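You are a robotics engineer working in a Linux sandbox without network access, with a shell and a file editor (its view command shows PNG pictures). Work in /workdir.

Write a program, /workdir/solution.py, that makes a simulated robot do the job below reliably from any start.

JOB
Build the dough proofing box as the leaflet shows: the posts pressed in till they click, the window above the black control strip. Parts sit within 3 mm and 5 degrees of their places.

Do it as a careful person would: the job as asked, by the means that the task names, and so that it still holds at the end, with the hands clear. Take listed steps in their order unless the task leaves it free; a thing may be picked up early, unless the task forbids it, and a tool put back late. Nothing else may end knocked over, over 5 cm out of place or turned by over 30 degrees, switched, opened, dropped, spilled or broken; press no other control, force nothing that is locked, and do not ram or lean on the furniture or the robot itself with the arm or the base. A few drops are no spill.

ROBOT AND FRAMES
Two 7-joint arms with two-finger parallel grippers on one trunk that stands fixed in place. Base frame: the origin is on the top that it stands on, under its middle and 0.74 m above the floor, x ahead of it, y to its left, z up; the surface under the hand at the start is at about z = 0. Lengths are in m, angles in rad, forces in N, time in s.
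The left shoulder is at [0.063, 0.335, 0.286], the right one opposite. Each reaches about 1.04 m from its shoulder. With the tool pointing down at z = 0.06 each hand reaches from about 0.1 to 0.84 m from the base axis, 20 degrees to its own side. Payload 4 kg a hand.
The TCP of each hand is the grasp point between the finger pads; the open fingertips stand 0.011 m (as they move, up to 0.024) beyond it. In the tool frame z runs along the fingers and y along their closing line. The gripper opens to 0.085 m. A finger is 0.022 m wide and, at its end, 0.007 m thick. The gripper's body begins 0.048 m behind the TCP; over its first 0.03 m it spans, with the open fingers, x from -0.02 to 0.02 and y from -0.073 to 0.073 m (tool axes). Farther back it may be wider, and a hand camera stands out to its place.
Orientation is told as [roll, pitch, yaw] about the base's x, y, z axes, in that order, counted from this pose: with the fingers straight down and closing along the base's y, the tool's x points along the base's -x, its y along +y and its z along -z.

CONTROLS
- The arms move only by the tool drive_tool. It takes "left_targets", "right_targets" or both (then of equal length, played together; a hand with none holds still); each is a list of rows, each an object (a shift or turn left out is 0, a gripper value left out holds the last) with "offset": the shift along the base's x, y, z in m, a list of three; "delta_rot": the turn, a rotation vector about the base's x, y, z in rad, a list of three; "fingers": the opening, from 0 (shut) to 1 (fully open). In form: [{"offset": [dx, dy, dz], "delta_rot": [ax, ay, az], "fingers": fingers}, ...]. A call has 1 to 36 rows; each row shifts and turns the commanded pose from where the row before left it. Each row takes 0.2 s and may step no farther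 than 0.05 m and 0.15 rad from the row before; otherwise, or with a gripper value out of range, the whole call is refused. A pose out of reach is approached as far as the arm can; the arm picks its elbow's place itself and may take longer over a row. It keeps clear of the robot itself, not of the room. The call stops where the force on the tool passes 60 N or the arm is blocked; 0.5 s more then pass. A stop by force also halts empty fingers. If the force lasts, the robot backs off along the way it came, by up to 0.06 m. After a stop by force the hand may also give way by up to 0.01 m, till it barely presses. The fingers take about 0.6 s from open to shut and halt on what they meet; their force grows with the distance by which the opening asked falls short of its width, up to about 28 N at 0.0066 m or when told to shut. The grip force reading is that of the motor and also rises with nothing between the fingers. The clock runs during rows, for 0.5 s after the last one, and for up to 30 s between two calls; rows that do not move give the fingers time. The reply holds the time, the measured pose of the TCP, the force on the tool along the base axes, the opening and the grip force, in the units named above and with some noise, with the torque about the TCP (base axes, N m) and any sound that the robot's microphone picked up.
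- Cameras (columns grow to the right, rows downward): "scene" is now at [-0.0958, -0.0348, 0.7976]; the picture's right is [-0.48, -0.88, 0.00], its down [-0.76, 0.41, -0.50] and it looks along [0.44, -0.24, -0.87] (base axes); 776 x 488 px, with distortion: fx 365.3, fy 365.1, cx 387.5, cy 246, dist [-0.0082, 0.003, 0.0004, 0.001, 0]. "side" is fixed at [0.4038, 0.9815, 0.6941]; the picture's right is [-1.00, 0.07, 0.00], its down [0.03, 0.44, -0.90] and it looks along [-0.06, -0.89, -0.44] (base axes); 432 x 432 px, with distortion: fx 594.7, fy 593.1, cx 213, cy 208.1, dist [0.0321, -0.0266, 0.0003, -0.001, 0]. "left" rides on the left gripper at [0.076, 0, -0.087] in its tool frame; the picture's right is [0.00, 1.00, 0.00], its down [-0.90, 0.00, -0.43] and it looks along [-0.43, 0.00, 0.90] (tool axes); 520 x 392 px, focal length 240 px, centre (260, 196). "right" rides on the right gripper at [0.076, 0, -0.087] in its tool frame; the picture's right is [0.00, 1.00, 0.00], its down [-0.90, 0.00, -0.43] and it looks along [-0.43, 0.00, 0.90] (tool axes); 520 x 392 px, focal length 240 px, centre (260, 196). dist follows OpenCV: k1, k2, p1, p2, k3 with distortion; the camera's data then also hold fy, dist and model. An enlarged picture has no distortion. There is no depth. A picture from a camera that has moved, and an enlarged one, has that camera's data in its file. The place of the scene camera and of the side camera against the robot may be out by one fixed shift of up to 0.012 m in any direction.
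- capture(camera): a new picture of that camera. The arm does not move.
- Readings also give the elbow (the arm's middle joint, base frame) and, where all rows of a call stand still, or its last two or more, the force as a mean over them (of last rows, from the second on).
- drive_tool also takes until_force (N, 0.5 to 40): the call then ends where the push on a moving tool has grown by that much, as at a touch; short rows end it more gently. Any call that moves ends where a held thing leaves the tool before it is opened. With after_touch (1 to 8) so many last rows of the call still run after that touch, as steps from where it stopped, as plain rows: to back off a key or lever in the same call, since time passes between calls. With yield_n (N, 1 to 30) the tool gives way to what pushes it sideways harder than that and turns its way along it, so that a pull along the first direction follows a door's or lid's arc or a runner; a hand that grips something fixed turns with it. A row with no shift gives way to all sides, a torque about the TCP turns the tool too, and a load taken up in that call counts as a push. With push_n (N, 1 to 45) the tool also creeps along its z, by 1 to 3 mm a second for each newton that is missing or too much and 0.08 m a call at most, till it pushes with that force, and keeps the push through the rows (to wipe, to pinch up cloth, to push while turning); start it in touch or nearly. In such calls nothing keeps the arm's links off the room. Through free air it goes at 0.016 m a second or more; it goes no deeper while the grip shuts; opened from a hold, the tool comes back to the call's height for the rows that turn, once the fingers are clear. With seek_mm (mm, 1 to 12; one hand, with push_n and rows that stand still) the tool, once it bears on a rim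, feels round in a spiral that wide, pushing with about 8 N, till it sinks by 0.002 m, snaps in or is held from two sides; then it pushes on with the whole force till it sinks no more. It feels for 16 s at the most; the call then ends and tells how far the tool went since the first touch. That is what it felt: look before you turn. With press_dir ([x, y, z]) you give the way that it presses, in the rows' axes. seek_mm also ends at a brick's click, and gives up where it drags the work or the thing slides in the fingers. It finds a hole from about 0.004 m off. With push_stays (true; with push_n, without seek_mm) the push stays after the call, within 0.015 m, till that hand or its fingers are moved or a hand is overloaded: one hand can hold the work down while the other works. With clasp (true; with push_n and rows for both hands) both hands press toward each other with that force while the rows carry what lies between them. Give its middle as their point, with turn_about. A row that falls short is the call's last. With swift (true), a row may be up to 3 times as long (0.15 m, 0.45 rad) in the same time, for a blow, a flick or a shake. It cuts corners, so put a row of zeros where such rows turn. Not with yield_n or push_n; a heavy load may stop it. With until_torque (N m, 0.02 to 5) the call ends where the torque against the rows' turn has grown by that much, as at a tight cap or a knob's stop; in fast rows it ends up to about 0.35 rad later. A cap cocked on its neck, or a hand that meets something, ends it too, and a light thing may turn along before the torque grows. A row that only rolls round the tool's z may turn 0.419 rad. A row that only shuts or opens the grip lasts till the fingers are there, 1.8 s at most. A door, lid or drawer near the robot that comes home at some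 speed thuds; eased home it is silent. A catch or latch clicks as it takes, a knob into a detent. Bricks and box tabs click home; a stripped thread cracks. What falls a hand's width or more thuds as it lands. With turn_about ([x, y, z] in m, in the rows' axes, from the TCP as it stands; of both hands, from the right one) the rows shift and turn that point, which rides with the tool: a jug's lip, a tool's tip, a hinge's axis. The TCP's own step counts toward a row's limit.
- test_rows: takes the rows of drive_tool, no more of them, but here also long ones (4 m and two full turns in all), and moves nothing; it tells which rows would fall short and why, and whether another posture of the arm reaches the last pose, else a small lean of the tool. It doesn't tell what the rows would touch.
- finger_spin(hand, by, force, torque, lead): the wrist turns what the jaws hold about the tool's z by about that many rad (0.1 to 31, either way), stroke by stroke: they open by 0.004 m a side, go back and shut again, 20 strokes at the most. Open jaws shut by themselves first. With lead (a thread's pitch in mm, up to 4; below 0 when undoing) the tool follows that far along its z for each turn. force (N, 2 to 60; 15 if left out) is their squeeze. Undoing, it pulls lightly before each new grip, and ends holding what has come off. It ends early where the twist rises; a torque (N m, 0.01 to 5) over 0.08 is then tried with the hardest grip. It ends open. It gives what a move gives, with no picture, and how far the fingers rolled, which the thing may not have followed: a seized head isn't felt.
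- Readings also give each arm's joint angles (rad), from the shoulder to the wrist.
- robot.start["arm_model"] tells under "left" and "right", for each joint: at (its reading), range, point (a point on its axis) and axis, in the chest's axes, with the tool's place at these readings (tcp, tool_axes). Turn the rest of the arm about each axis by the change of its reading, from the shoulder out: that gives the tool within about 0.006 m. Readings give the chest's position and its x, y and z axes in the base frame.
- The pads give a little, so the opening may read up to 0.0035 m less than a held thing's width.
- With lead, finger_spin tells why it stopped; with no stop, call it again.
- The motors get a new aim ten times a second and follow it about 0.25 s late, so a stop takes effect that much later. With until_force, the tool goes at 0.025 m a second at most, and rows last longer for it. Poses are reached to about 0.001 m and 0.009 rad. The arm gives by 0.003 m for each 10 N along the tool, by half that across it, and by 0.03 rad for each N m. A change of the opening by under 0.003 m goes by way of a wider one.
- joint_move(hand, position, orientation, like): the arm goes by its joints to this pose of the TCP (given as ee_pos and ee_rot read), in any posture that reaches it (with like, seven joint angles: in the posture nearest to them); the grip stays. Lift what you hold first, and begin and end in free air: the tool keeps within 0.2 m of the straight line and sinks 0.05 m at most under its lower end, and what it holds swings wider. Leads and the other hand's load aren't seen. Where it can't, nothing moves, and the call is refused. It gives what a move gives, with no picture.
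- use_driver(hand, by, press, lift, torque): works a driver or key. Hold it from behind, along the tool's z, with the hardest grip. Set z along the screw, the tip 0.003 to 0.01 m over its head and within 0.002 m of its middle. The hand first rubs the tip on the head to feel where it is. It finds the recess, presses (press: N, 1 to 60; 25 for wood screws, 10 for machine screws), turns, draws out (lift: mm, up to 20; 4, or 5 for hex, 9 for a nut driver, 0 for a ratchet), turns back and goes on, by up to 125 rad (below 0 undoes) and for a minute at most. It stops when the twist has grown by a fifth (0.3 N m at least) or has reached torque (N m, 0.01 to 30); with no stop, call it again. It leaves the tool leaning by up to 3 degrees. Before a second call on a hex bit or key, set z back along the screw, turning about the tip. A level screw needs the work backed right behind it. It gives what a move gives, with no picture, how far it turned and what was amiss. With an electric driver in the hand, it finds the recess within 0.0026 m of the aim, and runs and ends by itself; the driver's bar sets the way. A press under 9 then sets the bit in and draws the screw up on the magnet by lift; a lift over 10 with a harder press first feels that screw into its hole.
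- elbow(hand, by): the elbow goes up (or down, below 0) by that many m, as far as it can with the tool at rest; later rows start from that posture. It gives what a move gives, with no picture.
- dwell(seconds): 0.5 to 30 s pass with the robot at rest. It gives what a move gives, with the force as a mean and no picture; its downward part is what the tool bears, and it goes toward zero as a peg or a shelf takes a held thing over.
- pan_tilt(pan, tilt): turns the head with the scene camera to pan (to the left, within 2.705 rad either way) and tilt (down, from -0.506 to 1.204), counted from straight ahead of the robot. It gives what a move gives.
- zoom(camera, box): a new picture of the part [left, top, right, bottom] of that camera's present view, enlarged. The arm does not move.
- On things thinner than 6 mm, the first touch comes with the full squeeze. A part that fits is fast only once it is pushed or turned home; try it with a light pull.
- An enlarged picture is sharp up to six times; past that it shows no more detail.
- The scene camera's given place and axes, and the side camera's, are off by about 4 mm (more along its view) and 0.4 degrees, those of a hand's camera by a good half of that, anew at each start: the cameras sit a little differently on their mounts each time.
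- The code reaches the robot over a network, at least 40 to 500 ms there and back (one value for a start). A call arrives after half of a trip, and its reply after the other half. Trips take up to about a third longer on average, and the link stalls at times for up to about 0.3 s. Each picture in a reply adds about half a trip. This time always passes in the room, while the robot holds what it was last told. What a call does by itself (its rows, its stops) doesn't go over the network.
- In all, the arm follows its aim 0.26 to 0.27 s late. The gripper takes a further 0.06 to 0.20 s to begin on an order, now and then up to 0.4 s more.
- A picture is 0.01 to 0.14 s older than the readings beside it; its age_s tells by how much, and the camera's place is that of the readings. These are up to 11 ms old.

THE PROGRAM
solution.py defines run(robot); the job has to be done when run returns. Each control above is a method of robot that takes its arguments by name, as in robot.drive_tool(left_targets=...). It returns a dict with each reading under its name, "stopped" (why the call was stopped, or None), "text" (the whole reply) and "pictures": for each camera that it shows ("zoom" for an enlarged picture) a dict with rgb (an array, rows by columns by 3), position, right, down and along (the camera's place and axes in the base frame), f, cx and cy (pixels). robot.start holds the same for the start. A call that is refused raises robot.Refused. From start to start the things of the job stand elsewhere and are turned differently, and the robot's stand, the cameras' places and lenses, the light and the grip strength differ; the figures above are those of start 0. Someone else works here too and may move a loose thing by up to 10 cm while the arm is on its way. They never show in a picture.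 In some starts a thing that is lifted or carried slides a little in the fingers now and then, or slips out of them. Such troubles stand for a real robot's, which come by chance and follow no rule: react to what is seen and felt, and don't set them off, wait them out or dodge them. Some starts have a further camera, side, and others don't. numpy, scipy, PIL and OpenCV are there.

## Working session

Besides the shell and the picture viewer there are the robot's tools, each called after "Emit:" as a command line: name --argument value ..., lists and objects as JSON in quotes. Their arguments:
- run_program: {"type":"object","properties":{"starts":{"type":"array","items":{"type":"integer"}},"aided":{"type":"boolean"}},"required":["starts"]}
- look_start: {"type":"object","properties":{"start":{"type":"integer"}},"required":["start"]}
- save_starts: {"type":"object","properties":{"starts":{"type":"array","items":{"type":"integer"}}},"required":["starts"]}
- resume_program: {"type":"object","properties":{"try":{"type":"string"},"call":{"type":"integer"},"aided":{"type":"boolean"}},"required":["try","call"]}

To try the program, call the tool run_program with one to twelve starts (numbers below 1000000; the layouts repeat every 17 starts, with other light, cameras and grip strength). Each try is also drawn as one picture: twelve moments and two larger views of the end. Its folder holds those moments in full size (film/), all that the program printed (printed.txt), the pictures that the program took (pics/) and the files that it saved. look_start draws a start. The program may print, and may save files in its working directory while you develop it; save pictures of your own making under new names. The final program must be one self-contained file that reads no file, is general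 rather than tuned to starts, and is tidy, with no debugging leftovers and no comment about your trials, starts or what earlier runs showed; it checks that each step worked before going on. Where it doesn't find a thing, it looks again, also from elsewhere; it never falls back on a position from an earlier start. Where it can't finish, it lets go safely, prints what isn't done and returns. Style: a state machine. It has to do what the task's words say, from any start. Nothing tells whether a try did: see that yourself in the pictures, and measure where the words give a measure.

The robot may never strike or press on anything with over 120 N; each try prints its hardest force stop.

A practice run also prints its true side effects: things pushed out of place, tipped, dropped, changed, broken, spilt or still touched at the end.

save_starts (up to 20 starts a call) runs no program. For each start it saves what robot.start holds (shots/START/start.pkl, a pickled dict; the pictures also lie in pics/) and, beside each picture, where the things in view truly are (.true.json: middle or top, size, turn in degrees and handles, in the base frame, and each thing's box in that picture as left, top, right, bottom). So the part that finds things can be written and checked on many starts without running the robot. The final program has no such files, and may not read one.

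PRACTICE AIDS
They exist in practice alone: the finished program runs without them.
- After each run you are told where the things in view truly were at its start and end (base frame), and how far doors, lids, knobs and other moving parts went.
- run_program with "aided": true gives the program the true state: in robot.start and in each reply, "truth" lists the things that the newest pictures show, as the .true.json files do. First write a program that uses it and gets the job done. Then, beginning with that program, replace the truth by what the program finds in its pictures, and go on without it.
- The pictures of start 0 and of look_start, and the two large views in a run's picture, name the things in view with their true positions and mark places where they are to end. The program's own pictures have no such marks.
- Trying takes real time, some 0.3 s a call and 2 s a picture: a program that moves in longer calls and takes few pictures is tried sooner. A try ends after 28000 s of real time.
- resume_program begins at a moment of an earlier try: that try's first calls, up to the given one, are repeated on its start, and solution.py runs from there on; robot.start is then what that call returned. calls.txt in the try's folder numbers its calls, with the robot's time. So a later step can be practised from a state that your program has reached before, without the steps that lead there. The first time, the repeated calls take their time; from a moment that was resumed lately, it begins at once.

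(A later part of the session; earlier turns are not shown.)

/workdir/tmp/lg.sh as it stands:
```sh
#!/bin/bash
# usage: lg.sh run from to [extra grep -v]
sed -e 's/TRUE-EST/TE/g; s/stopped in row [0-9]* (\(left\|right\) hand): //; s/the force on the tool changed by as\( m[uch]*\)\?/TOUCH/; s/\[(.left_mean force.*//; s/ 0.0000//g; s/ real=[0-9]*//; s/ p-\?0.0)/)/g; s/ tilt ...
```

Emit:
run_program --starts '[86,87,89,91,95,97,98,99]' --aided true

```text
start 86: the program ran to its end; ended at 1088 s after 552 calls; force stops 0; side effects: none; picture: runs/041_start86/film.png
truly, at the start (base frame, m): proofer base middle [0.314, -0.047, 0.02], turned 127.0 degrees; water pan middle [0.312, -0.541, 0.008], turned -102.0 degrees; slatted rack middle [0.553, -0.348, 0.015], turned -136.0 degrees; proofer lid middle [0.27, -0.321, 0.019], turned 7.0 degrees; clear window panel middle [0.205, 0.246, 0.065], turned -90.0 degrees; short side panel middle [0.247, 0.246, 0.065], turned -90.0 degrees; short side panel middle [0.289, 0.245, 0.065], turned -90.0 degrees; long back panel middle [0.331, 0.245, 0.065], turned -90.0 degrees; corner post middle [0.428, 0.319, 0.076], turned -75.0 degrees; corner post middle [0.442, 0.266, 0.076], turned -75.0 degrees; corner post middle [0.457, 0.213, 0.076], turned -75.0 degrees; corner post middle [0.471, 0.16, 0.076], turned -75.0 degrees; post stand middle [0.449, 0.24, 0.013], turned -75.0 degrees; leaflet middle [0.644, -0.008, 0.133], turned -92.0 degrees; crank knob middle [0.469, 0.45, 0.021], turned 90.0 degrees; panel stand middle [0.268, 0.246, 0.015], turned -90.0 degrees
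truly, at the end (base frame, m): proofer base middle [0.314, -0.047, 0.02], turned 127.0 degrees; water pan middle [0.314, -0.047, 0.042], turned -53.0 degrees; slatted rack middle [0.313, -0.048, 0.049], turned -53.0 degrees; proofer lid middle [0.315, -0.046, 0.16], turned 127.0 degrees; clear window panel middle [0.37, -0.006, 0.091], turned -53.0 degrees; short side panel middle [0.256, 0.029, 0.091], turned 37.0 degrees; short side panel middle [0.37, -0.123, 0.091], turned -143.0 degrees; long back panel middle [0.258, -0.089, 0.091], turned -53.0 degrees; corner post middle [0.201, -0.013, 0.082], turned -53.0 degrees; corner post middle [0.315, -0.165, 0.082], turned -53.0 degrees; corner post middle [0.313, 0.071, 0.082], turned -53.0 degrees; corner post middle [0.427, -0.081, 0.082], turned -54.0 degrees; cone burr middle [0.269, 0.63, 0.012], turned -90.0 degrees; grind spacer middle [0.269, 0.705, 0.005], turned -90.0 degrees; ring burr middle [0.279, 0.54, 0.01], turned -90.0 degrees; bearing bush middle [0.359, 0.685, 0.016], turned -90.0 degrees
Trouble: the post 1 has left the fingers
Trouble: the side panel 2 has left the fingers
Trouble: the window has left the fingers
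Trouble: the lid has left the fingers
The proofing box is built.

start 87: the program ran to its end; ended at 1136 s after 555 calls; force stops 0; side effects: none; picture: runs/041_start87/film.png
truly, at the start (base frame, m): proofer base middle [0.276, 0.222, 0.02], turned -179.0 degrees; water pan middle [0.3, -0.319, 0.008], turned -3.0 degrees; slatted rack middle [0.459, -0.149, 0.015], turned -171.0 degrees; proofer lid middle [0.216, -0.081, 0.019], turned -137.0 degrees; clear window panel middle [0.275, 0.416, 0.065], turned -81.0 degrees; short side panel middle [0.316, 0.422, 0.065], turned -81.0 degrees; short side panel middle [0.358, 0.428, 0.065], turned -81.0 degrees; long back panel middle [0.399, 0.434, 0.065], turned -81.0 degrees; corner post middle [0.495, 0.488, 0.076], turned -89.0 degrees; corner post middle [0.497, 0.433, 0.076], turned -89.0 degrees; corner post middle [0.498, 0.378, 0.076], turned -89.0 degrees; corner post middle [0.499, 0.323, 0.076], turned -89.0 degrees; spindle middle [0.479, 0.745, 0.085], turned -90.0 degrees; crank knob middle [0.469, 0.65, 0.021], turned 90.0 degrees; spindle cap middle [0.369, 0.67, 0.009], turned 90.0 degrees; panel stand middle [0.337, 0.425, 0.015], turned -81.0 degrees
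truly, at the end (base frame, m): proofer base middle [0.276, 0.223, 0.02], turned -179.0 degrees; water pan middle [0.276, 0.223, 0.042], turned -179.0 degrees; slatted rack middle [0.276, 0.224, 0.049], turned -179.0 degrees; proofer lid middle [0.276, 0.223, 0.16], turned -179.0 degrees; clear window panel middle [0.275, 0.293, 0.091], turned -179.0 degrees; short side panel middle [0.181, 0.222, 0.091], turned 91.0 degrees; short side panel middle [0.371, 0.225, 0.091], turned 91.0 degrees; long back panel middle [0.276, 0.153, 0.091], turned -179.0 degrees; corner post middle [0.179, 0.291, 0.082], turned 1.0 degrees; corner post middle [0.182, 0.151, 0.082], turned 91.0 degrees; corner post middle [0.372, 0.154, 0.082], turned -179.0 degrees; corner post middle [0.369, 0.294, 0.082], turned 1.0 degrees; feed worm middle [0.279, 0.66, 0.016], turned -90.0 degrees; ring burr middle [0.279, 0.74, 0.01], turned -90.0 degrees; spindle cap middle [0.369, 0.67, 0.009], turned 90.0 degrees; thumb nut middle [0.369, 0.74, 0.009], turned 90.0 degrees
Trouble: the left arm has no clear way
Trouble: the pan has left the fingers
Trouble: the post 1 has left the fingers
Trouble: the side panel 1 has left the fingers
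Trouble: the window has left the fingers
The proofing box is built.

start 89: the program ran to its end; ended at 816 s after 411 calls; force stops 0; side effects: none; picture: runs/041_start89/film.png
truly, at the start (base frame, m): proofer base middle [0.279, -0.353, 0.02], turned -113.0 degrees; water pan middle [0.314, -0.913, 0.008], turned -104.0 degrees; slatted rack middle [0.374, -0.648, 0.015], turned -157.0 degrees; proofer lid middle [0.09, -0.632, 0.019], turned -18.0 degrees; clear window panel middle [0.11, -0.113, 0.065], turned -82.0 degrees; short side panel middle [0.152, -0.107, 0.065], turned -82.0 degrees; short side panel middle [0.193, -0.101, 0.065], turned -82.0 degrees; long back panel middle [0.235, -0.096, 0.065], turned -82.0 degrees; corner post middle [0.341, 0.036, 0.076], turned -81.0 degrees; corner post middle [0.35, -0.018, 0.076], turned -81.0 degrees; corner post middle [0.358, -0.073, 0.076], turned -81.0 degrees; corner post middle [0.366, -0.127, 0.076], turned -81.0 degrees; spindle middle [0.429, 0.195, 0.085], turned -90.0 degrees; crank knob middle [0.419, 0.1, 0.021], turned 90.0 degrees; post stand middle [0.354, -0.045, 0.013], turned -81.0 degrees; leaflet middle [0.567, -0.32, 0.133], turned -81.0 degrees
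truly, at the end (base frame, m): proofer base middle [0.278, -0.353, 0.02], turned -113.0 degrees; water pan middle [0.279, -0.353, 0.042], turned -114.0 degrees; slatted rack middle [0.278, -0.352, 0.049], turned -113.0 degrees; proofer lid middle [0.09, -0.632, 0.019], turned -18.0 degrees; clear window panel middle [0.11, -0.113, 0.065], turned -82.0 degrees; short side panel middle [0.152, -0.107, 0.065], turned -82.0 degrees; short side panel middle [0.193, -0.101, 0.065], turned -82.0 degrees; long back panel middle [0.235, -0.096, 0.065], turned -82.0 degrees; corner post middle [0.341, 0.036, 0.076], turned -81.0 degrees; corner post middle [0.554, 0.31, 0.01], turned -60.0 degrees; corner post middle [0.38, -0.293, 0.082], turned 156.0 degrees; corner post middle [0.305, -0.468, 0.082], turned 157.0 degrees; mill foot middle [0.299, 0.53, 0.075], turned -90.0 degrees
Trouble: the pan has left the fingers
Trouble: the pan has left the fingers
Trouble: the post 3 has left the fingers
Trouble: the post 3 has left the fingers
Trouble: no arm can take the post 3 to its seat
Not done: post 3, post 4, back panel, side panel 1, side panel 2, window, lid

start 91: the program ran to its end; ended at 1396 s after 602 calls; force stops 0; side effects: none; picture: runs/041_start91/film.png
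truly, at the start (base frame, m): proofer base middle [0.233, 0.0, 0.02], turned 180.0 degrees; water pan middle [0.271, -0.477, 0.008], turned -63.0 degrees; slatted rack middle [0.441, -0.384, 0.015], turned 85.0 degrees; proofer lid middle [0.253, -0.29, 0.019], turned -92.0 degrees; clear window panel middle [0.199, 0.279, 0.065], turned -51.0 degrees; short side panel middle [0.232, 0.305, 0.065], turned -51.0 degrees; short side panel middle [0.265, 0.332, 0.065], turned -51.0 degrees; long back panel middle [0.297, 0.358, 0.065], turned -51.0 degrees; corner post middle [0.431, 0.371, 0.076], turned -92.0 degrees; corner post middle [0.429, 0.316, 0.076], turned -92.0 degrees; corner post middle [0.427, 0.261, 0.076], turned -92.0 degrees; corner post middle [0.424, 0.206, 0.076], turned -92.0 degrees; crank knob middle [0.419, 0.5, 0.021], turned 90.0 degrees; post stand middle [0.428, 0.288, 0.013], turned -92.0 degrees; spindle middle [0.429, 0.595, 0.085], turned -90.0 degrees; leaflet middle [0.593, -0.045, 0.133], turned -90.0 degrees
truly, at the end (base frame, m): proofer base middle [0.233, -0.001, 0.02], turned 180.0 degrees; water pan middle [0.233, 0.0, 0.042], turned -1.0 degrees; slatted rack middle [0.233, 0.0, 0.049], turned 180.0 degrees; proofer lid middle [0.232, -0.001, 0.16], turned 0.0 degrees; clear window panel middle [0.233, 0.069, 0.091], turned 0.0 degrees; short side panel middle [0.137, -0.001, 0.091], turned -90.0 degrees; short side panel middle [0.327, -0.001, 0.091], turned 90.0 degrees; long back panel middle [0.232, -0.07, 0.091], turned 0.0 degrees; corner post middle [0.137, -0.07, 0.082], turned 180.0 degrees; corner post middle [0.138, 0.07, 0.082], turned 180.0 degrees; corner post middle [0.327, -0.071, 0.082], turned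 -91.0 degrees; corner post middle [0.328, 0.069, 0.082], turned -90.0 degrees; cone burr middle [0.219, 0.68, 0.012], turned -90.0 degrees; ring burr middle [0.229, 0.59, 0.01], turned -90.0 degrees; feed worm middle [0.229, 0.51, 0.016], turned -90.0 degrees; bearing bush middle [0.309, 0.735, 0.016], turned -90.0 degrees
Trouble: the left arm has no clear way
Trouble: the pan has left the fingers
Trouble: the left arm has no clear way
Trouble: the post 4 has left the fingers
Trouble: the side panel 1 has left the fingers
Trouble: the side panel 2 has left the fingers
The proofing box is built.

start 95: the program ran to its end; ended at 1174 s after 590 calls; force stops 0; side effects: proof side1 was dropped, not set down; proof lid was dropped, not set down; proof back was dropped, not set down; picture: runs/041_start95/film.png
truly, at the start (base frame, m): proofer base middle [0.341, -0.348, 0.02], turned 16.0 degrees; water pan middle [0.336, -0.829, 0.008], turned 162.0 degrees; slatted rack middle [0.567, -0.703, 0.015], turned -1.0 degrees; proofer lid middle [0.163, -0.643, 0.019], turned 158.0 degrees; clear window panel middle [0.179, -0.062, 0.065], turned -103.0 degrees; short side panel middle [0.219, -0.071, 0.065], turned -103.0 degrees; short side panel middle [0.26, -0.08, 0.065], turned -103.0 degrees; long back panel middle [0.301, -0.09, 0.065], turned -103.0 degrees; corner post middle [0.412, 0.029, 0.076], turned -74.0 degrees; corner post middle [0.427, -0.024, 0.076], turned -74.0 degrees; corner post middle [0.442, -0.077, 0.076], turned -74.0 degrees; corner post middle [0.457, -0.13, 0.076], turned -74.0 degrees; post stand middle [0.434, -0.051, 0.013], turned -74.0 degrees; leaflet middle [0.612, -0.215, 0.133], turned -89.0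 degrees; crank knob middle [0.469, 0.15, 0.021], turned 90.0 degrees; spindle middle [0.479, 0.245, 0.085], turned -90.0 degrees
truly, at the end (base frame, m): proofer base middle [0.341, -0.348, 0.02], turned 16.0 degrees; water pan middle [0.34, -0.348, 0.042], turned -164.0 degrees; slatted rack middle [0.342, -0.348, 0.049], turned 16.0 degrees; proofer lid middle [0.342, -0.349, 0.16], turned -164.0 degrees; clear window panel middle [0.359, -0.415, 0.091], turned -164.0 degrees; short side panel middle [0.249, -0.374, 0.091], turned 106.0 degrees; short side panel middle [0.432, -0.323, 0.091], turned 106.0 degrees; long back panel middle [0.322, -0.281, 0.091], turned -164.0 degrees; corner post middle [0.269, -0.442, 0.082], turned -164.0 degrees; corner post middle [0.452, -0.39, 0.082], turned -164.0 degrees; corner post middle [0.231, -0.307, 0.082], turned -74.0 degrees; corner post middle [0.413, -0.255, 0.082], turned 106.0 degrees; mill foot middle [0.349, 0.58, 0.075], turned -90.0 degrees
Trouble: the post 1 has left the fingers
Trouble: the back panel has left the fingers
Trouble: the side panel 1 has left the fingers
Trouble: the lid has left the fingers
The proofing box is built.

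start 97: the program ran to its end; ended at 1195 s after 585 calls; force stops 0; side effects: none; picture: runs/041_start97/film.png
truly, at the start (base frame, m): proofer base middle [0.231, -0.518, 0.02], turned 142.0 degrees; water pan middle [0.312, -1.044, 0.008], turned -88.0 degrees; slatted rack middle [0.557, -0.856, 0.015], turned -78.0 degrees; proofer lid middle [0.24, -0.823, 0.019], turned -161.0 degrees; clear window panel middle [0.21, -0.216, 0.065], turned -107.0 degrees; short side panel middle [0.25, -0.228, 0.065], turned -107.0 degrees; short side panel middle [0.29, -0.241, 0.065], turned -107.0 degrees; long back panel middle [0.331, -0.253, 0.065], turned -107.0 degrees; corner post middle [0.461, -0.198, 0.076], turned -89.0 degrees; corner post middle [0.461, -0.253, 0.076], turned -89.0 degrees; corner post middle [0.462, -0.308, 0.076], turned -89.0 degrees; corner post middle [0.463, -0.363, 0.076], turned -89.0 degrees; spindle middle [0.479, 0.045, 0.085], turned -90.0 degrees; crank knob middle [0.469, -0.05, 0.021], turned 90.0 degrees; spindle stand middle [0.479, 0.045, 0.013], turned 90.0 degrees; spindle cap middle [0.369, -0.03, 0.009], turned 90.0 degrees
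truly, at the end (base frame, m): proofer base middle [0.231, -0.517, 0.02], turned 141.0 degrees; slatted rack middle [0.231, -0.517, 0.049], turned -39.0 degrees; proofer lid middle [0.231, -0.518, 0.16], turned 142.0 degrees; clear window panel middle [0.274, -0.462, 0.091], turned 141.0 degrees; short side panel middle [0.158, -0.458, 0.091], turned 51.0 degrees; short side panel middle [0.306, -0.577, 0.091], turned -129.0 degrees; long back panel middle [0.187, -0.572, 0.091], turned -39.0 degrees; corner post middle [0.201, -0.403, 0.082], turned -39.0 degrees; corner post middle [0.113, -0.513, 0.082], turned 141.0 degrees; corner post middle [0.262, -0.631, 0.082], turned 141.0 degrees; corner post middle [0.349, -0.522, 0.082], turned -39.0 degrees
Trouble: the rack has left the fingers
Trouble: the post 4 has left the fingers
Trouble: the back panel has left the fingers
Trouble: the side panel 1 has left the fingers
The proofing box is built.

start 98: the program ran to its end; ended at 490 s after 268 calls; force stops 0; side effects: none; picture: runs/041_start98/film.png
truly, at the start (base frame, m): proofer base middle [0.41, -0.054, 0.02], turned 176.0 degrees; water pan middle [0.179, -0.542, 0.008], turned 115.0 degrees; slatted rack middle [0.567, -0.409, 0.015], turned -92.0 degrees; proofer lid middle [0.287, -0.32, 0.019], turned -164.0 degrees; clear window panel middle [0.192, 0.223, 0.065], turned -96.0 degrees; short side panel middle [0.234, 0.219, 0.065], turned -96.0 degrees; short side panel middle [0.276, 0.215, 0.065], turned -96.0 degrees; long back panel middle [0.317, 0.21, 0.065], turned -96.0 degrees; corner post middle [0.438, 0.324, 0.076], turned -95.0 degrees; corner post middle [0.433, 0.27, 0.076], turned -95.0 degrees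; corner post middle [0.428, 0.215, 0.076], turned -95.0 degrees; corner post middle [0.423, 0.16, 0.076], turned -95.0 degrees; post stand middle [0.431, 0.242, 0.013], turned -95.0 degrees; crank knob middle [0.469, 0.45, 0.021], turned 90.0 degrees; leaflet middle [0.647, -0.059, 0.133], turned -90.0 degrees; spindle middle [0.479, 0.545, 0.085], turned -90.0 degrees
truly, at the end (base frame, m): proofer base middle [0.41, -0.054, 0.02], turned 176.0 degrees; water pan middle [0.411, -0.054, 0.042], turned 176.0 degrees; slatted rack middle [0.411, -0.055, 0.049], turned -4.0 degrees; proofer lid middle [0.287, -0.32, 0.019], turned -164.0 degrees; clear window panel middle [0.192, 0.223, 0.065], turned -96.0 degrees; short side panel middle [0.234, 0.219, 0.065], turned -96.0 degrees; short side panel middle [0.276, 0.215, 0.065], turned -96.0 degrees; long back panel middle [0.317, 0.203, 0.065], turned -96.0 degrees; corner post middle [0.331, 0.33, 0.01], turned -77.0 degrees; corner post middle [0.51, 0.009, 0.082], turned -4.0 degrees; corner post middle [0.321, 0.023, 0.082], turned -95.0 degrees; corner post middle [0.5, -0.13, 0.082], turned 176.0 degrees; cone burr middle [0.269, 0.63, 0.012], turned -90.0 degrees; grind spacer middle [0.269, 0.705, 0.005], turned -90.0 degrees; ring burr middle [0.279, 0.54, 0.01], turned -90.0 degrees; bearing bush middle [0.359, 0.685, 0.016], turned -90.0 degrees
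Trouble: the pan has left the fingers
Trouble: the post 4 has left the fingers
Trouble: no arm can take the post 4 to its seat
Not done: post 4, back panel, side panel 1, side panel 2, window, lid

start 99: the program ran to its end; ended at 1190 s after 489 calls; force stops 0; side effects: none; picture: runs/041_start99/film.png
truly, at the start (base frame, m): proofer base middle [0.235, 0.097, 0.02], turned 123.0 degrees; water pan middle [0.349, -0.356, 0.008], turned -12.0 degrees; slatted rack middle [0.457, -0.229, 0.015], turned 9.0 degrees; proofer lid middle [0.117, -0.166, 0.019], turned 174.0 degrees; clear window panel middle [0.209, 0.404, 0.065], turned -80.0 degrees; short side panel middle [0.25, 0.411, 0.065], turned -80.0 degrees; short side panel middle [0.291, 0.418, 0.065], turned -80.0 degrees; long back panel middle [0.333, 0.426, 0.065], turned -80.0 degrees; corner post middle [0.443, 0.52, 0.076], turned -100.0 degrees; corner post middle [0.433, 0.466, 0.076], turned -100.0 degrees; corner post middle [0.424, 0.412, 0.076], turned -100.0 degrees; corner post middle [0.414, 0.358, 0.076], turned -100.0 degrees; leaflet middle [0.57, 0.077, 0.133], turned -99.0 degrees; post stand middle [0.428, 0.439, 0.013], turned -100.0 degrees; crank knob middle [0.419, 0.6, 0.021], turned 90.0 degrees; spindle middle [0.429, 0.695, 0.085], turned -90.0 degrees
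truly, at the end (base frame, m): proofer base middle [0.233, 0.097, 0.02], turned 122.0 degrees; water pan middle [0.234, 0.096, 0.042], turned 122.0 degrees; slatted rack middle [0.233, 0.098, 0.049], turned 122.0 degrees; proofer lid middle [0.117, -0.166, 0.019], turned 174.0 degrees; clear window panel middle [0.211, 0.404, 0.065], turned -80.0 degrees; short side panel middle [0.12, 0.389, 0.002], turned 12.0 degrees; short side panel middle [0.282, 0.015, 0.091], turned -148.0 degrees; long back panel middle [0.173, 0.06, 0.091], turned 122.0 degrees; corner post middle [0.124, 0.141, 0.082], turned 122.0 degrees; corner post middle [0.242, 0.214, 0.082], turned 122.0 degrees; corner post middle [0.343, 0.053, 0.082], turned 122.0 degrees; corner post middle [0.224, -0.021, 0.082], turned 122.0 degrees; feed worm middle [0.229, 0.61, 0.016], turned -90.0 degrees; thumb nut middle [0.319, 0.69, 0.009], turned 90.0 degrees; spindle cap middle [0.319, 0.62, 0.009], turned 90.0 degrees; spindle middle [0.429, 0.695, 0.085], turned -90.0 degrees
Trouble: the rack has left the fingers
Trouble: the post 4 has left the fingers
Trouble: the back panel may have turned in the fingers
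Trouble: the back panel may have turned in the fingers
Trouble: the side panel 2 has left the fingers
Trouble: the left arm didn't arrive (None)
Trouble: no arm can take the side panel 2 to its seat
Not done: side panel 2, window, lid
```

```bash
cd /workdir; bash tmp/sm2.sh 041
```

```text
== 041_start86
inj 
 LOST post 1#101 locate102 [T 0.47 0.16 0.075 e1] Fetc-l0 inspect142 PLACED inj 
 LOST side panel 2#310 locate311 [T 0.33 0.24 0.032 e1] Scoo-l12 inspect352 PLACED inj 
 LOST window#401 locate402 [T 0.22 0.25 0.064 e1] Fetc-r1 inspect445 PLACED inj 
 LOST lid#491 locate492 [T 0.27 -0.32 0.019 e1] Fetc-r2 PLACED
== 041_start87
{left arm has no clear} recover41 inj 
 LOST pan#59 locate60 [T 0.21 0.22 0.042 e7] Fetc-l8 inspect101 PLACED inj 
 LOST post 1#160 locate161 [T 0.45 0.31 0.068 e1] Fetc-l0 inspect198 PLACED inj 
 LOST side panel 1#334 locate335 [T 0.38 0.32 0.056 e1] Fetc-l1 inspect372 PLACED r1 inj 
 LOST window#461 locate462 [T 0.28 0.42 0.064 e1] Fetc-l1 inspect499 PLACED
== 041_start89

 LOST pan#56 locate57 [T 0.32 -0.91 0.009 e1] Fetc-r3 inj 
 LOST pan#102 locate103 [T 0.32 -0.91 0.009 e1] Fetc-r3 PLACED inj 
 LOST post 3#249 locate250 [T 0.27 -0.21 0.068 e1] Fetc-l1 inspect293 
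 LOST post 3#295 locate296 [F 0.24 -0.34 0.048 e147] [T 0.27 -0.36 0.055 e116] {arm can take the post} give_up409 
 Not done: post 3, post 4, back panel, side panel 1, side panel 2, window, lid
== 041_start91
{left arm has no clear} recover42 inj 
 LOST pan#59 locate60 {left arm has no clear} recover60 locate62 [T 0.27 -0.48 0.008 e1] Fetc-r5 PLACED inj 
 LOST post 4#232 locate233 [T 0.38 0.38 0.031 e0] Fetc-l24 Meet-r4 hand_ov270 inspect281 r3 PLACED inj 
 LOST side panel 1#385 locate386 [T 0.33 0.01 0.171 e1] Fetc-r1 inspect425 PLACED inj 
 LOST side panel 2#471 locate472 [T 0.24 0.29 0.065 e1] Fetc-r4 inspect512 PLACED
== 041_start95
inj 
 LOST post 1#107 locate108 [T 0.46 -0.28 0.009 e2] Drag-r24 locate143 [T 0.48 -0.31 0.009 e2] Fetc-l15 inspect182 PLACED inj 
 LOST back panel#295 locate296 [T 0.36 -0.10 0.029 e1] Scoo-r24 inspect334 PLACED inj 
 LOST side panel 1#375 locate376 [T 0.39 -0.16 0.017 e1] Scoo-r13 inspect414 PLACED r1 inj 
 LOST lid#534 locate535 [T 0.16 -0.64 0.019 e1] Fetc-r1 PLACED
== 041_start97
inj 
 LOST rack#95 locate96 [T 0.47 -0.84 0.014 e1] Fetc-r2 PLACED inj 
 LOST post 4#236 locate237 [T 0.20 -0.40 0.082 e1] Fetc-r2 inspect278 PLACED inj 
 LOST back panel#306 locate307 [T 0.31 -0.25 0.078 e1] Scoo-l33 Meet-r4 hand_ov348 inspect360 PLACED inj 
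 LOST side panel 1#405 locate406 [T 0.40 -0.45 0.019 e1] Scoo-r20 inspect444 PLACED r1 r
== 041_start98
inj 
 LOST pan#59 locate60 [T 0.18 -0.54 0.008 e1] Fetc-r9 PLACED inj 
 LOST post 4#234 locate235 [T 0.33 0.33 0.009 e1] {arm can take the post} give_up266 
 Not done: post 4, back panel, side panel 1, side panel 2, window, lid
== 041_start99

 LOST rack#87 locate88 [T 0.45 -0.23 0.014 e1] Fetc-r1 PLACED inj 
 LOST post 4#235 locate236 [T 0.45 0.48 0.093 e1] Fetc-l3 inspect273 PLACED r2 {back panel may have turned} recover330 inspect330 r1 {back panel may have turned} recover355 inspect355 inj 
 LOST side panel 2#433 locate434 {left arm didn't arrive (None)} recover453 locate456 [T 0.15 0.40 0.002 e29] {arm can take the side} give_up487 
 Not done: side panel 2, window, lid
```

```bash
cd /workdir; bash tmp/lg.sh 041_start89 283 300 | cut -c1-170; grep -E "spot|confirm" runs/041_start89/log.txt | tail -9 | cut -c1-260; bash tmp/lg.sh 041_start99 300 360 | cut -c1-150 | grep -v "find base"; ls runs/041_start89/v29* runs/041_start98/v2[56]* runs/041_start99/v4[78]* | xargs -n1 basename | tr '\n' ' '
```

```text
 #283 confirm True 0.89/702 (0.2746 -0.2069 0.0675 y71.5 p0.2) tilt 0 TE(-0.3 0.6 0.5 y0.5) ['0.92', '0.00']
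 plan Fetch left cost 1.33 reach(0.0000 0.1250 y-90.0) grip(0.0000 0.1250 y-90.0) 
#283 t=520 APPROACH post 3
 #288 l (0.2746 -0.2067 0.1246 y-18.4 p0.1) F [0.0, 0.4, 0.1] T [-0.03, -0.01, 0.02] op 0.04 
 #292 l (0.2747 -0.2068 0.1249 y-18.9 p0.1) F [0.7, 0.0, 1.0] T [0.0, -0.03, -0.01] op 0.0199 
#292 t=544 LIFT post 3
#293 t=546 CARRY post 3
#293 t=546 INSPECT post 3
 #294 l (0.4833 0.4448 0.3612 y35.8 p0.1) F [-1.2, 0.3, 1.1] T [-0.09, -0.06, 0.03] op 0.0 the held thing left the tool; the comma [('heard', 'thud')]
Trouble: the post 3 has left the fingers
#295 t=556 LOST post 3
 #296 l (0.1530 0.6537 0.3589 y74.1) F [-0.5, -0.4, 1.0] T [-0.01, 0.01, 0.01] op 0.0401 
#296 t=558 LOCATE post 3
    #268 spot (0.2747 -0.2073 0.0673 y-1.5 p-144.9 r106) TRUE-EST(-0.1 0.7 -0.7 y-16.5 tilt0)
    #283 confirm True 0.89/702 (0.2746 -0.2069 0.0675 y71.5 p0.2) tilt 0  TRUE-EST(-0.3 0.6 0.5 y0.5 tilt0) ['0.92', '0.00']
    #312 spot
    #328 spot
    #344 spot
    #361 spot (0.2383 -0.3417 0.0483 y146.2 p15.4 r89) TRUE-EST(-116.4 13.6 -88.4 y10.8 tilt0)
    #378 confirm False 1.00/1 (0.2382 -0.3417 0.0483 y146.0 p15.4 r89) tilt 90  TRUE-EST(-116.7 13.6 -88.1 y11.0 tilt0) ['0.42', '0.28']
    #393 spot (0.2756 -0.3581 0.0545 y-27.1 p5.8 r92) TRUE-EST(68.6 35.4 87.9 y4.1 tilt0) (0.2268 -0.0750 0.0216 y-75.6 p-93.0 r-7) TRUE-EST(69.7 126.4 86.6 y-5.4 tilt0) (0.2826 -0.3396 0.0714 y-104.6 p87.6 r13) TRUE-EST(-1.7 72.2 -81.0 y-9.4 tilt0)
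    #409 confirm True 0.94/268 (0.2749 -0.3591 0.0548 y160.5 p-5.3 r91) tilt 91  TRUE-EST(-68.5 29.9 -89.1 y-3.5 tilt0) ['0.48', '0.19']
 #302 l (0.3318 0.4283 0.1148 y100.3 p0.1) F [-0.6, 0.3, -0.5] T [-0.03, -0.01, -0.01] op 0.0043 
#302 t=701 LIFT back panel
#303 t=703 CARRY back panel
 seat (0.0000 0.0700 0.0340 y0.0) hand (0.1752 0.0589 0.2898 y-57.4 p0.1)
#304 t=712 ALIGN back panel
 #305 measure base 0.89/217 w0.82 [ 0.2 0.2 0.3 -1.8] TE(-0.9 -0.5 0.2 y0.4)
 #306 hold 0.00 nominal TE(2.3 0.0 -1.1 y0.4) fit TE(1.9 0.0 -0.2 y0.4) p0.1
 #308 l (0.1751 0.0596 0.2610 y-57.5 p0.2) F [0.5, 0.0, -0.8] T [0.01, -0.02, -0.01] op 0.0043 
 #312 l (0.1759 0.0585 0.2539 y-57.3) F [0.1, -1.1, -0.8] T [0.0, -0.01, 0.02] op 0.0043 TOUCH 
 #313 hold 0.00 nominal TE(3.1 0.4 -1.1 y0.3 tilt1) fit TE(2.7 0.4 -0.3 y0.3 tilt1) p0.1
 over seat 113.1 False
#313 t=726 RETRY back panel
 nudge [-1.7 0. ] aim error [-0.3699 0.7307]
#317 t=734 ALIGN back panel
 #318 measure base 0.91/222 w0.82 [-0.4 -0.2 0.4 0.2] TE(-0.4 -0.3 0.1 y0.4)
 #319 hold 0.00 nominal TE(3.4 -0.7 -0.5 y0.4 tilt1) fit TE(2.9 -0.7 0.4 y0.4 tilt1) p0.1
 #321 l (0.1757 0.0585 0.2622 y-57.4 p0.2) F [0.2, 0.5, -0.9] T [-0.01, -0.01, 0.0] op 0.0043 
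 #325 l (0.1782 0.0568 0.2505 y-57.3 p0.1) F [1.0, -2.8, 1.3] T [-0.11, -0.01, 0.01] op 0.0043 TOUCH 
 #326 hold 0.00 nominal TE(2.9 0.6 -0.8 y0.3 tilt1) fit TE(2.5 0.6 0.1 y0.3 tilt1) p0.1
 over seat 109.7 False
#326 t=749 RETRY back panel
Trouble: the back panel may have turned in the fingers
#330 t=757 RECOVER back panel
#330 t=757 INSPECT back panel
 #333 measure base 0.83/383 w0.72 [-0.7 -0.6 0.2 1.5] TE(0.3 0.3 0.3 y0.3)
 #333 measure base 0.84/383 w0.73 [-1.1 0.7 0.2 1.5] TE(0.3 0.3 0.3 y0.3)
 #337 slip [ 7.3 -3.5 -1.3] 0.88/162 w0.04 TE(2.5 -0.3 0.3 y0.1 tilt1)
 #340 slip [-1.7 -3.6 -1.4] 0.88/162 w0.04 TE(2.5 -0.2 0.5 y0.5 tilt1)
#340 t=791 CARRY back panel
 seat (0.0000 0.0700 0.0340 y0.0) hand (0.1775 0.0564 0.2935 y-57.4 p-1.5)
#341 t=798 ALIGN back panel
 #342 measure base 0.91/225 w0.84 [ 1.4 0.7 0.4 -1.7] TE(-1.1 -0.4 0.1 y0.4)
 #343 hold 0.00 nominal TE(0.3 0.2 3.6 y0.4) fit TE(0.3 0.2 3.6 y0.4) p0.0
 #345 l (0.1754 0.0593 0.2651 y-57.4 p-1.0) F [-0.4, 0.7, -1.4] T [-0.03, -0.01, -0.01] op 0.0043 
 #349 l (0.1757 0.0583 0.2532 y-57.6 p-1.0) F [1.7, -1.8, 2.7] T [-0.01, 0.01, 0.03] op 0.0043 
 #350 l (0.1798 0.0511 0.2361 y-57.6 p-2.3) F [-0.8, -2.5, 0.6] T [-0.05, 0.08, -0.11] op 0.0043 TOUCH 
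 #351 hold 0.00 nominal TE(4.4 -0.4 6.2 y-0.4 tilt11) fit TE(4.4 -0.4 6.2 y-0.4 tilt11) p0.0
 over seat 91.7 False
#351 t=816 RETRY back panel
Trouble: the back panel may have turned in the fingers
#355 t=824 RECOVER back panel
#355 t=824 INSPECT back panel
 #358 measure base 0.82/375 w0.70 [ -0.6 0.5 0. -10.4] TE(0.6 0.8 0.5 y0.0)
 #358 measure base 0.82/373 w0.71 [-0.3 -0.9 0. 14.7] TE(0.6 0.8 0.5 y0.0)
v299_post3_locate_left.pkl v251_post4_locate_left.pkl v254_post4_locate_left.pkl v257_post4_locate_left.pkl v260_post4_locate_left.pkl v263_post4_locate_left.pkl v266_post4_locate_left.pkl v472_sidepanel2_locate_left.pkl v476_sidepanel2_locate_left.pkl v479_sidepanel2_locate_left.pkl v483_sidepanel2_locate_left.pkl v487_sidepanel2_locate_left.pkl 
```

```bash
cd /workdir; ls; wc -l src/*; cat build.sh
```

```text
build.sh
pics
runs
shots
solution.py
src
start0
tmp
   180 src/1_geometry.py
   364 src/2_vision.py
   343 src/3_things.py
   318 src/4_arm.py
   321 src/5_world.py
   321 src/6_planner.py
   595 src/7_builder.py
   138 src/debug.py
  2580 total
#!/bin/bash
# build.sh [clean | extra.py [state.pk ...]]
cd /workdir; cat src/[1-9]_*.py > solution.py
if [ "$1" != clean ]; then cat src/debug.py >> solution.py
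  for a in "$@"; do case $a in *.py) cat $a >> solution.py;; *.pk) echo "RESUME = globals().get('RESUME', []) + ['$(base64 -w0 $a)']" >> solution.py;; esac; done
fi
python3 -c "import solution" && wc -l solution.py
```

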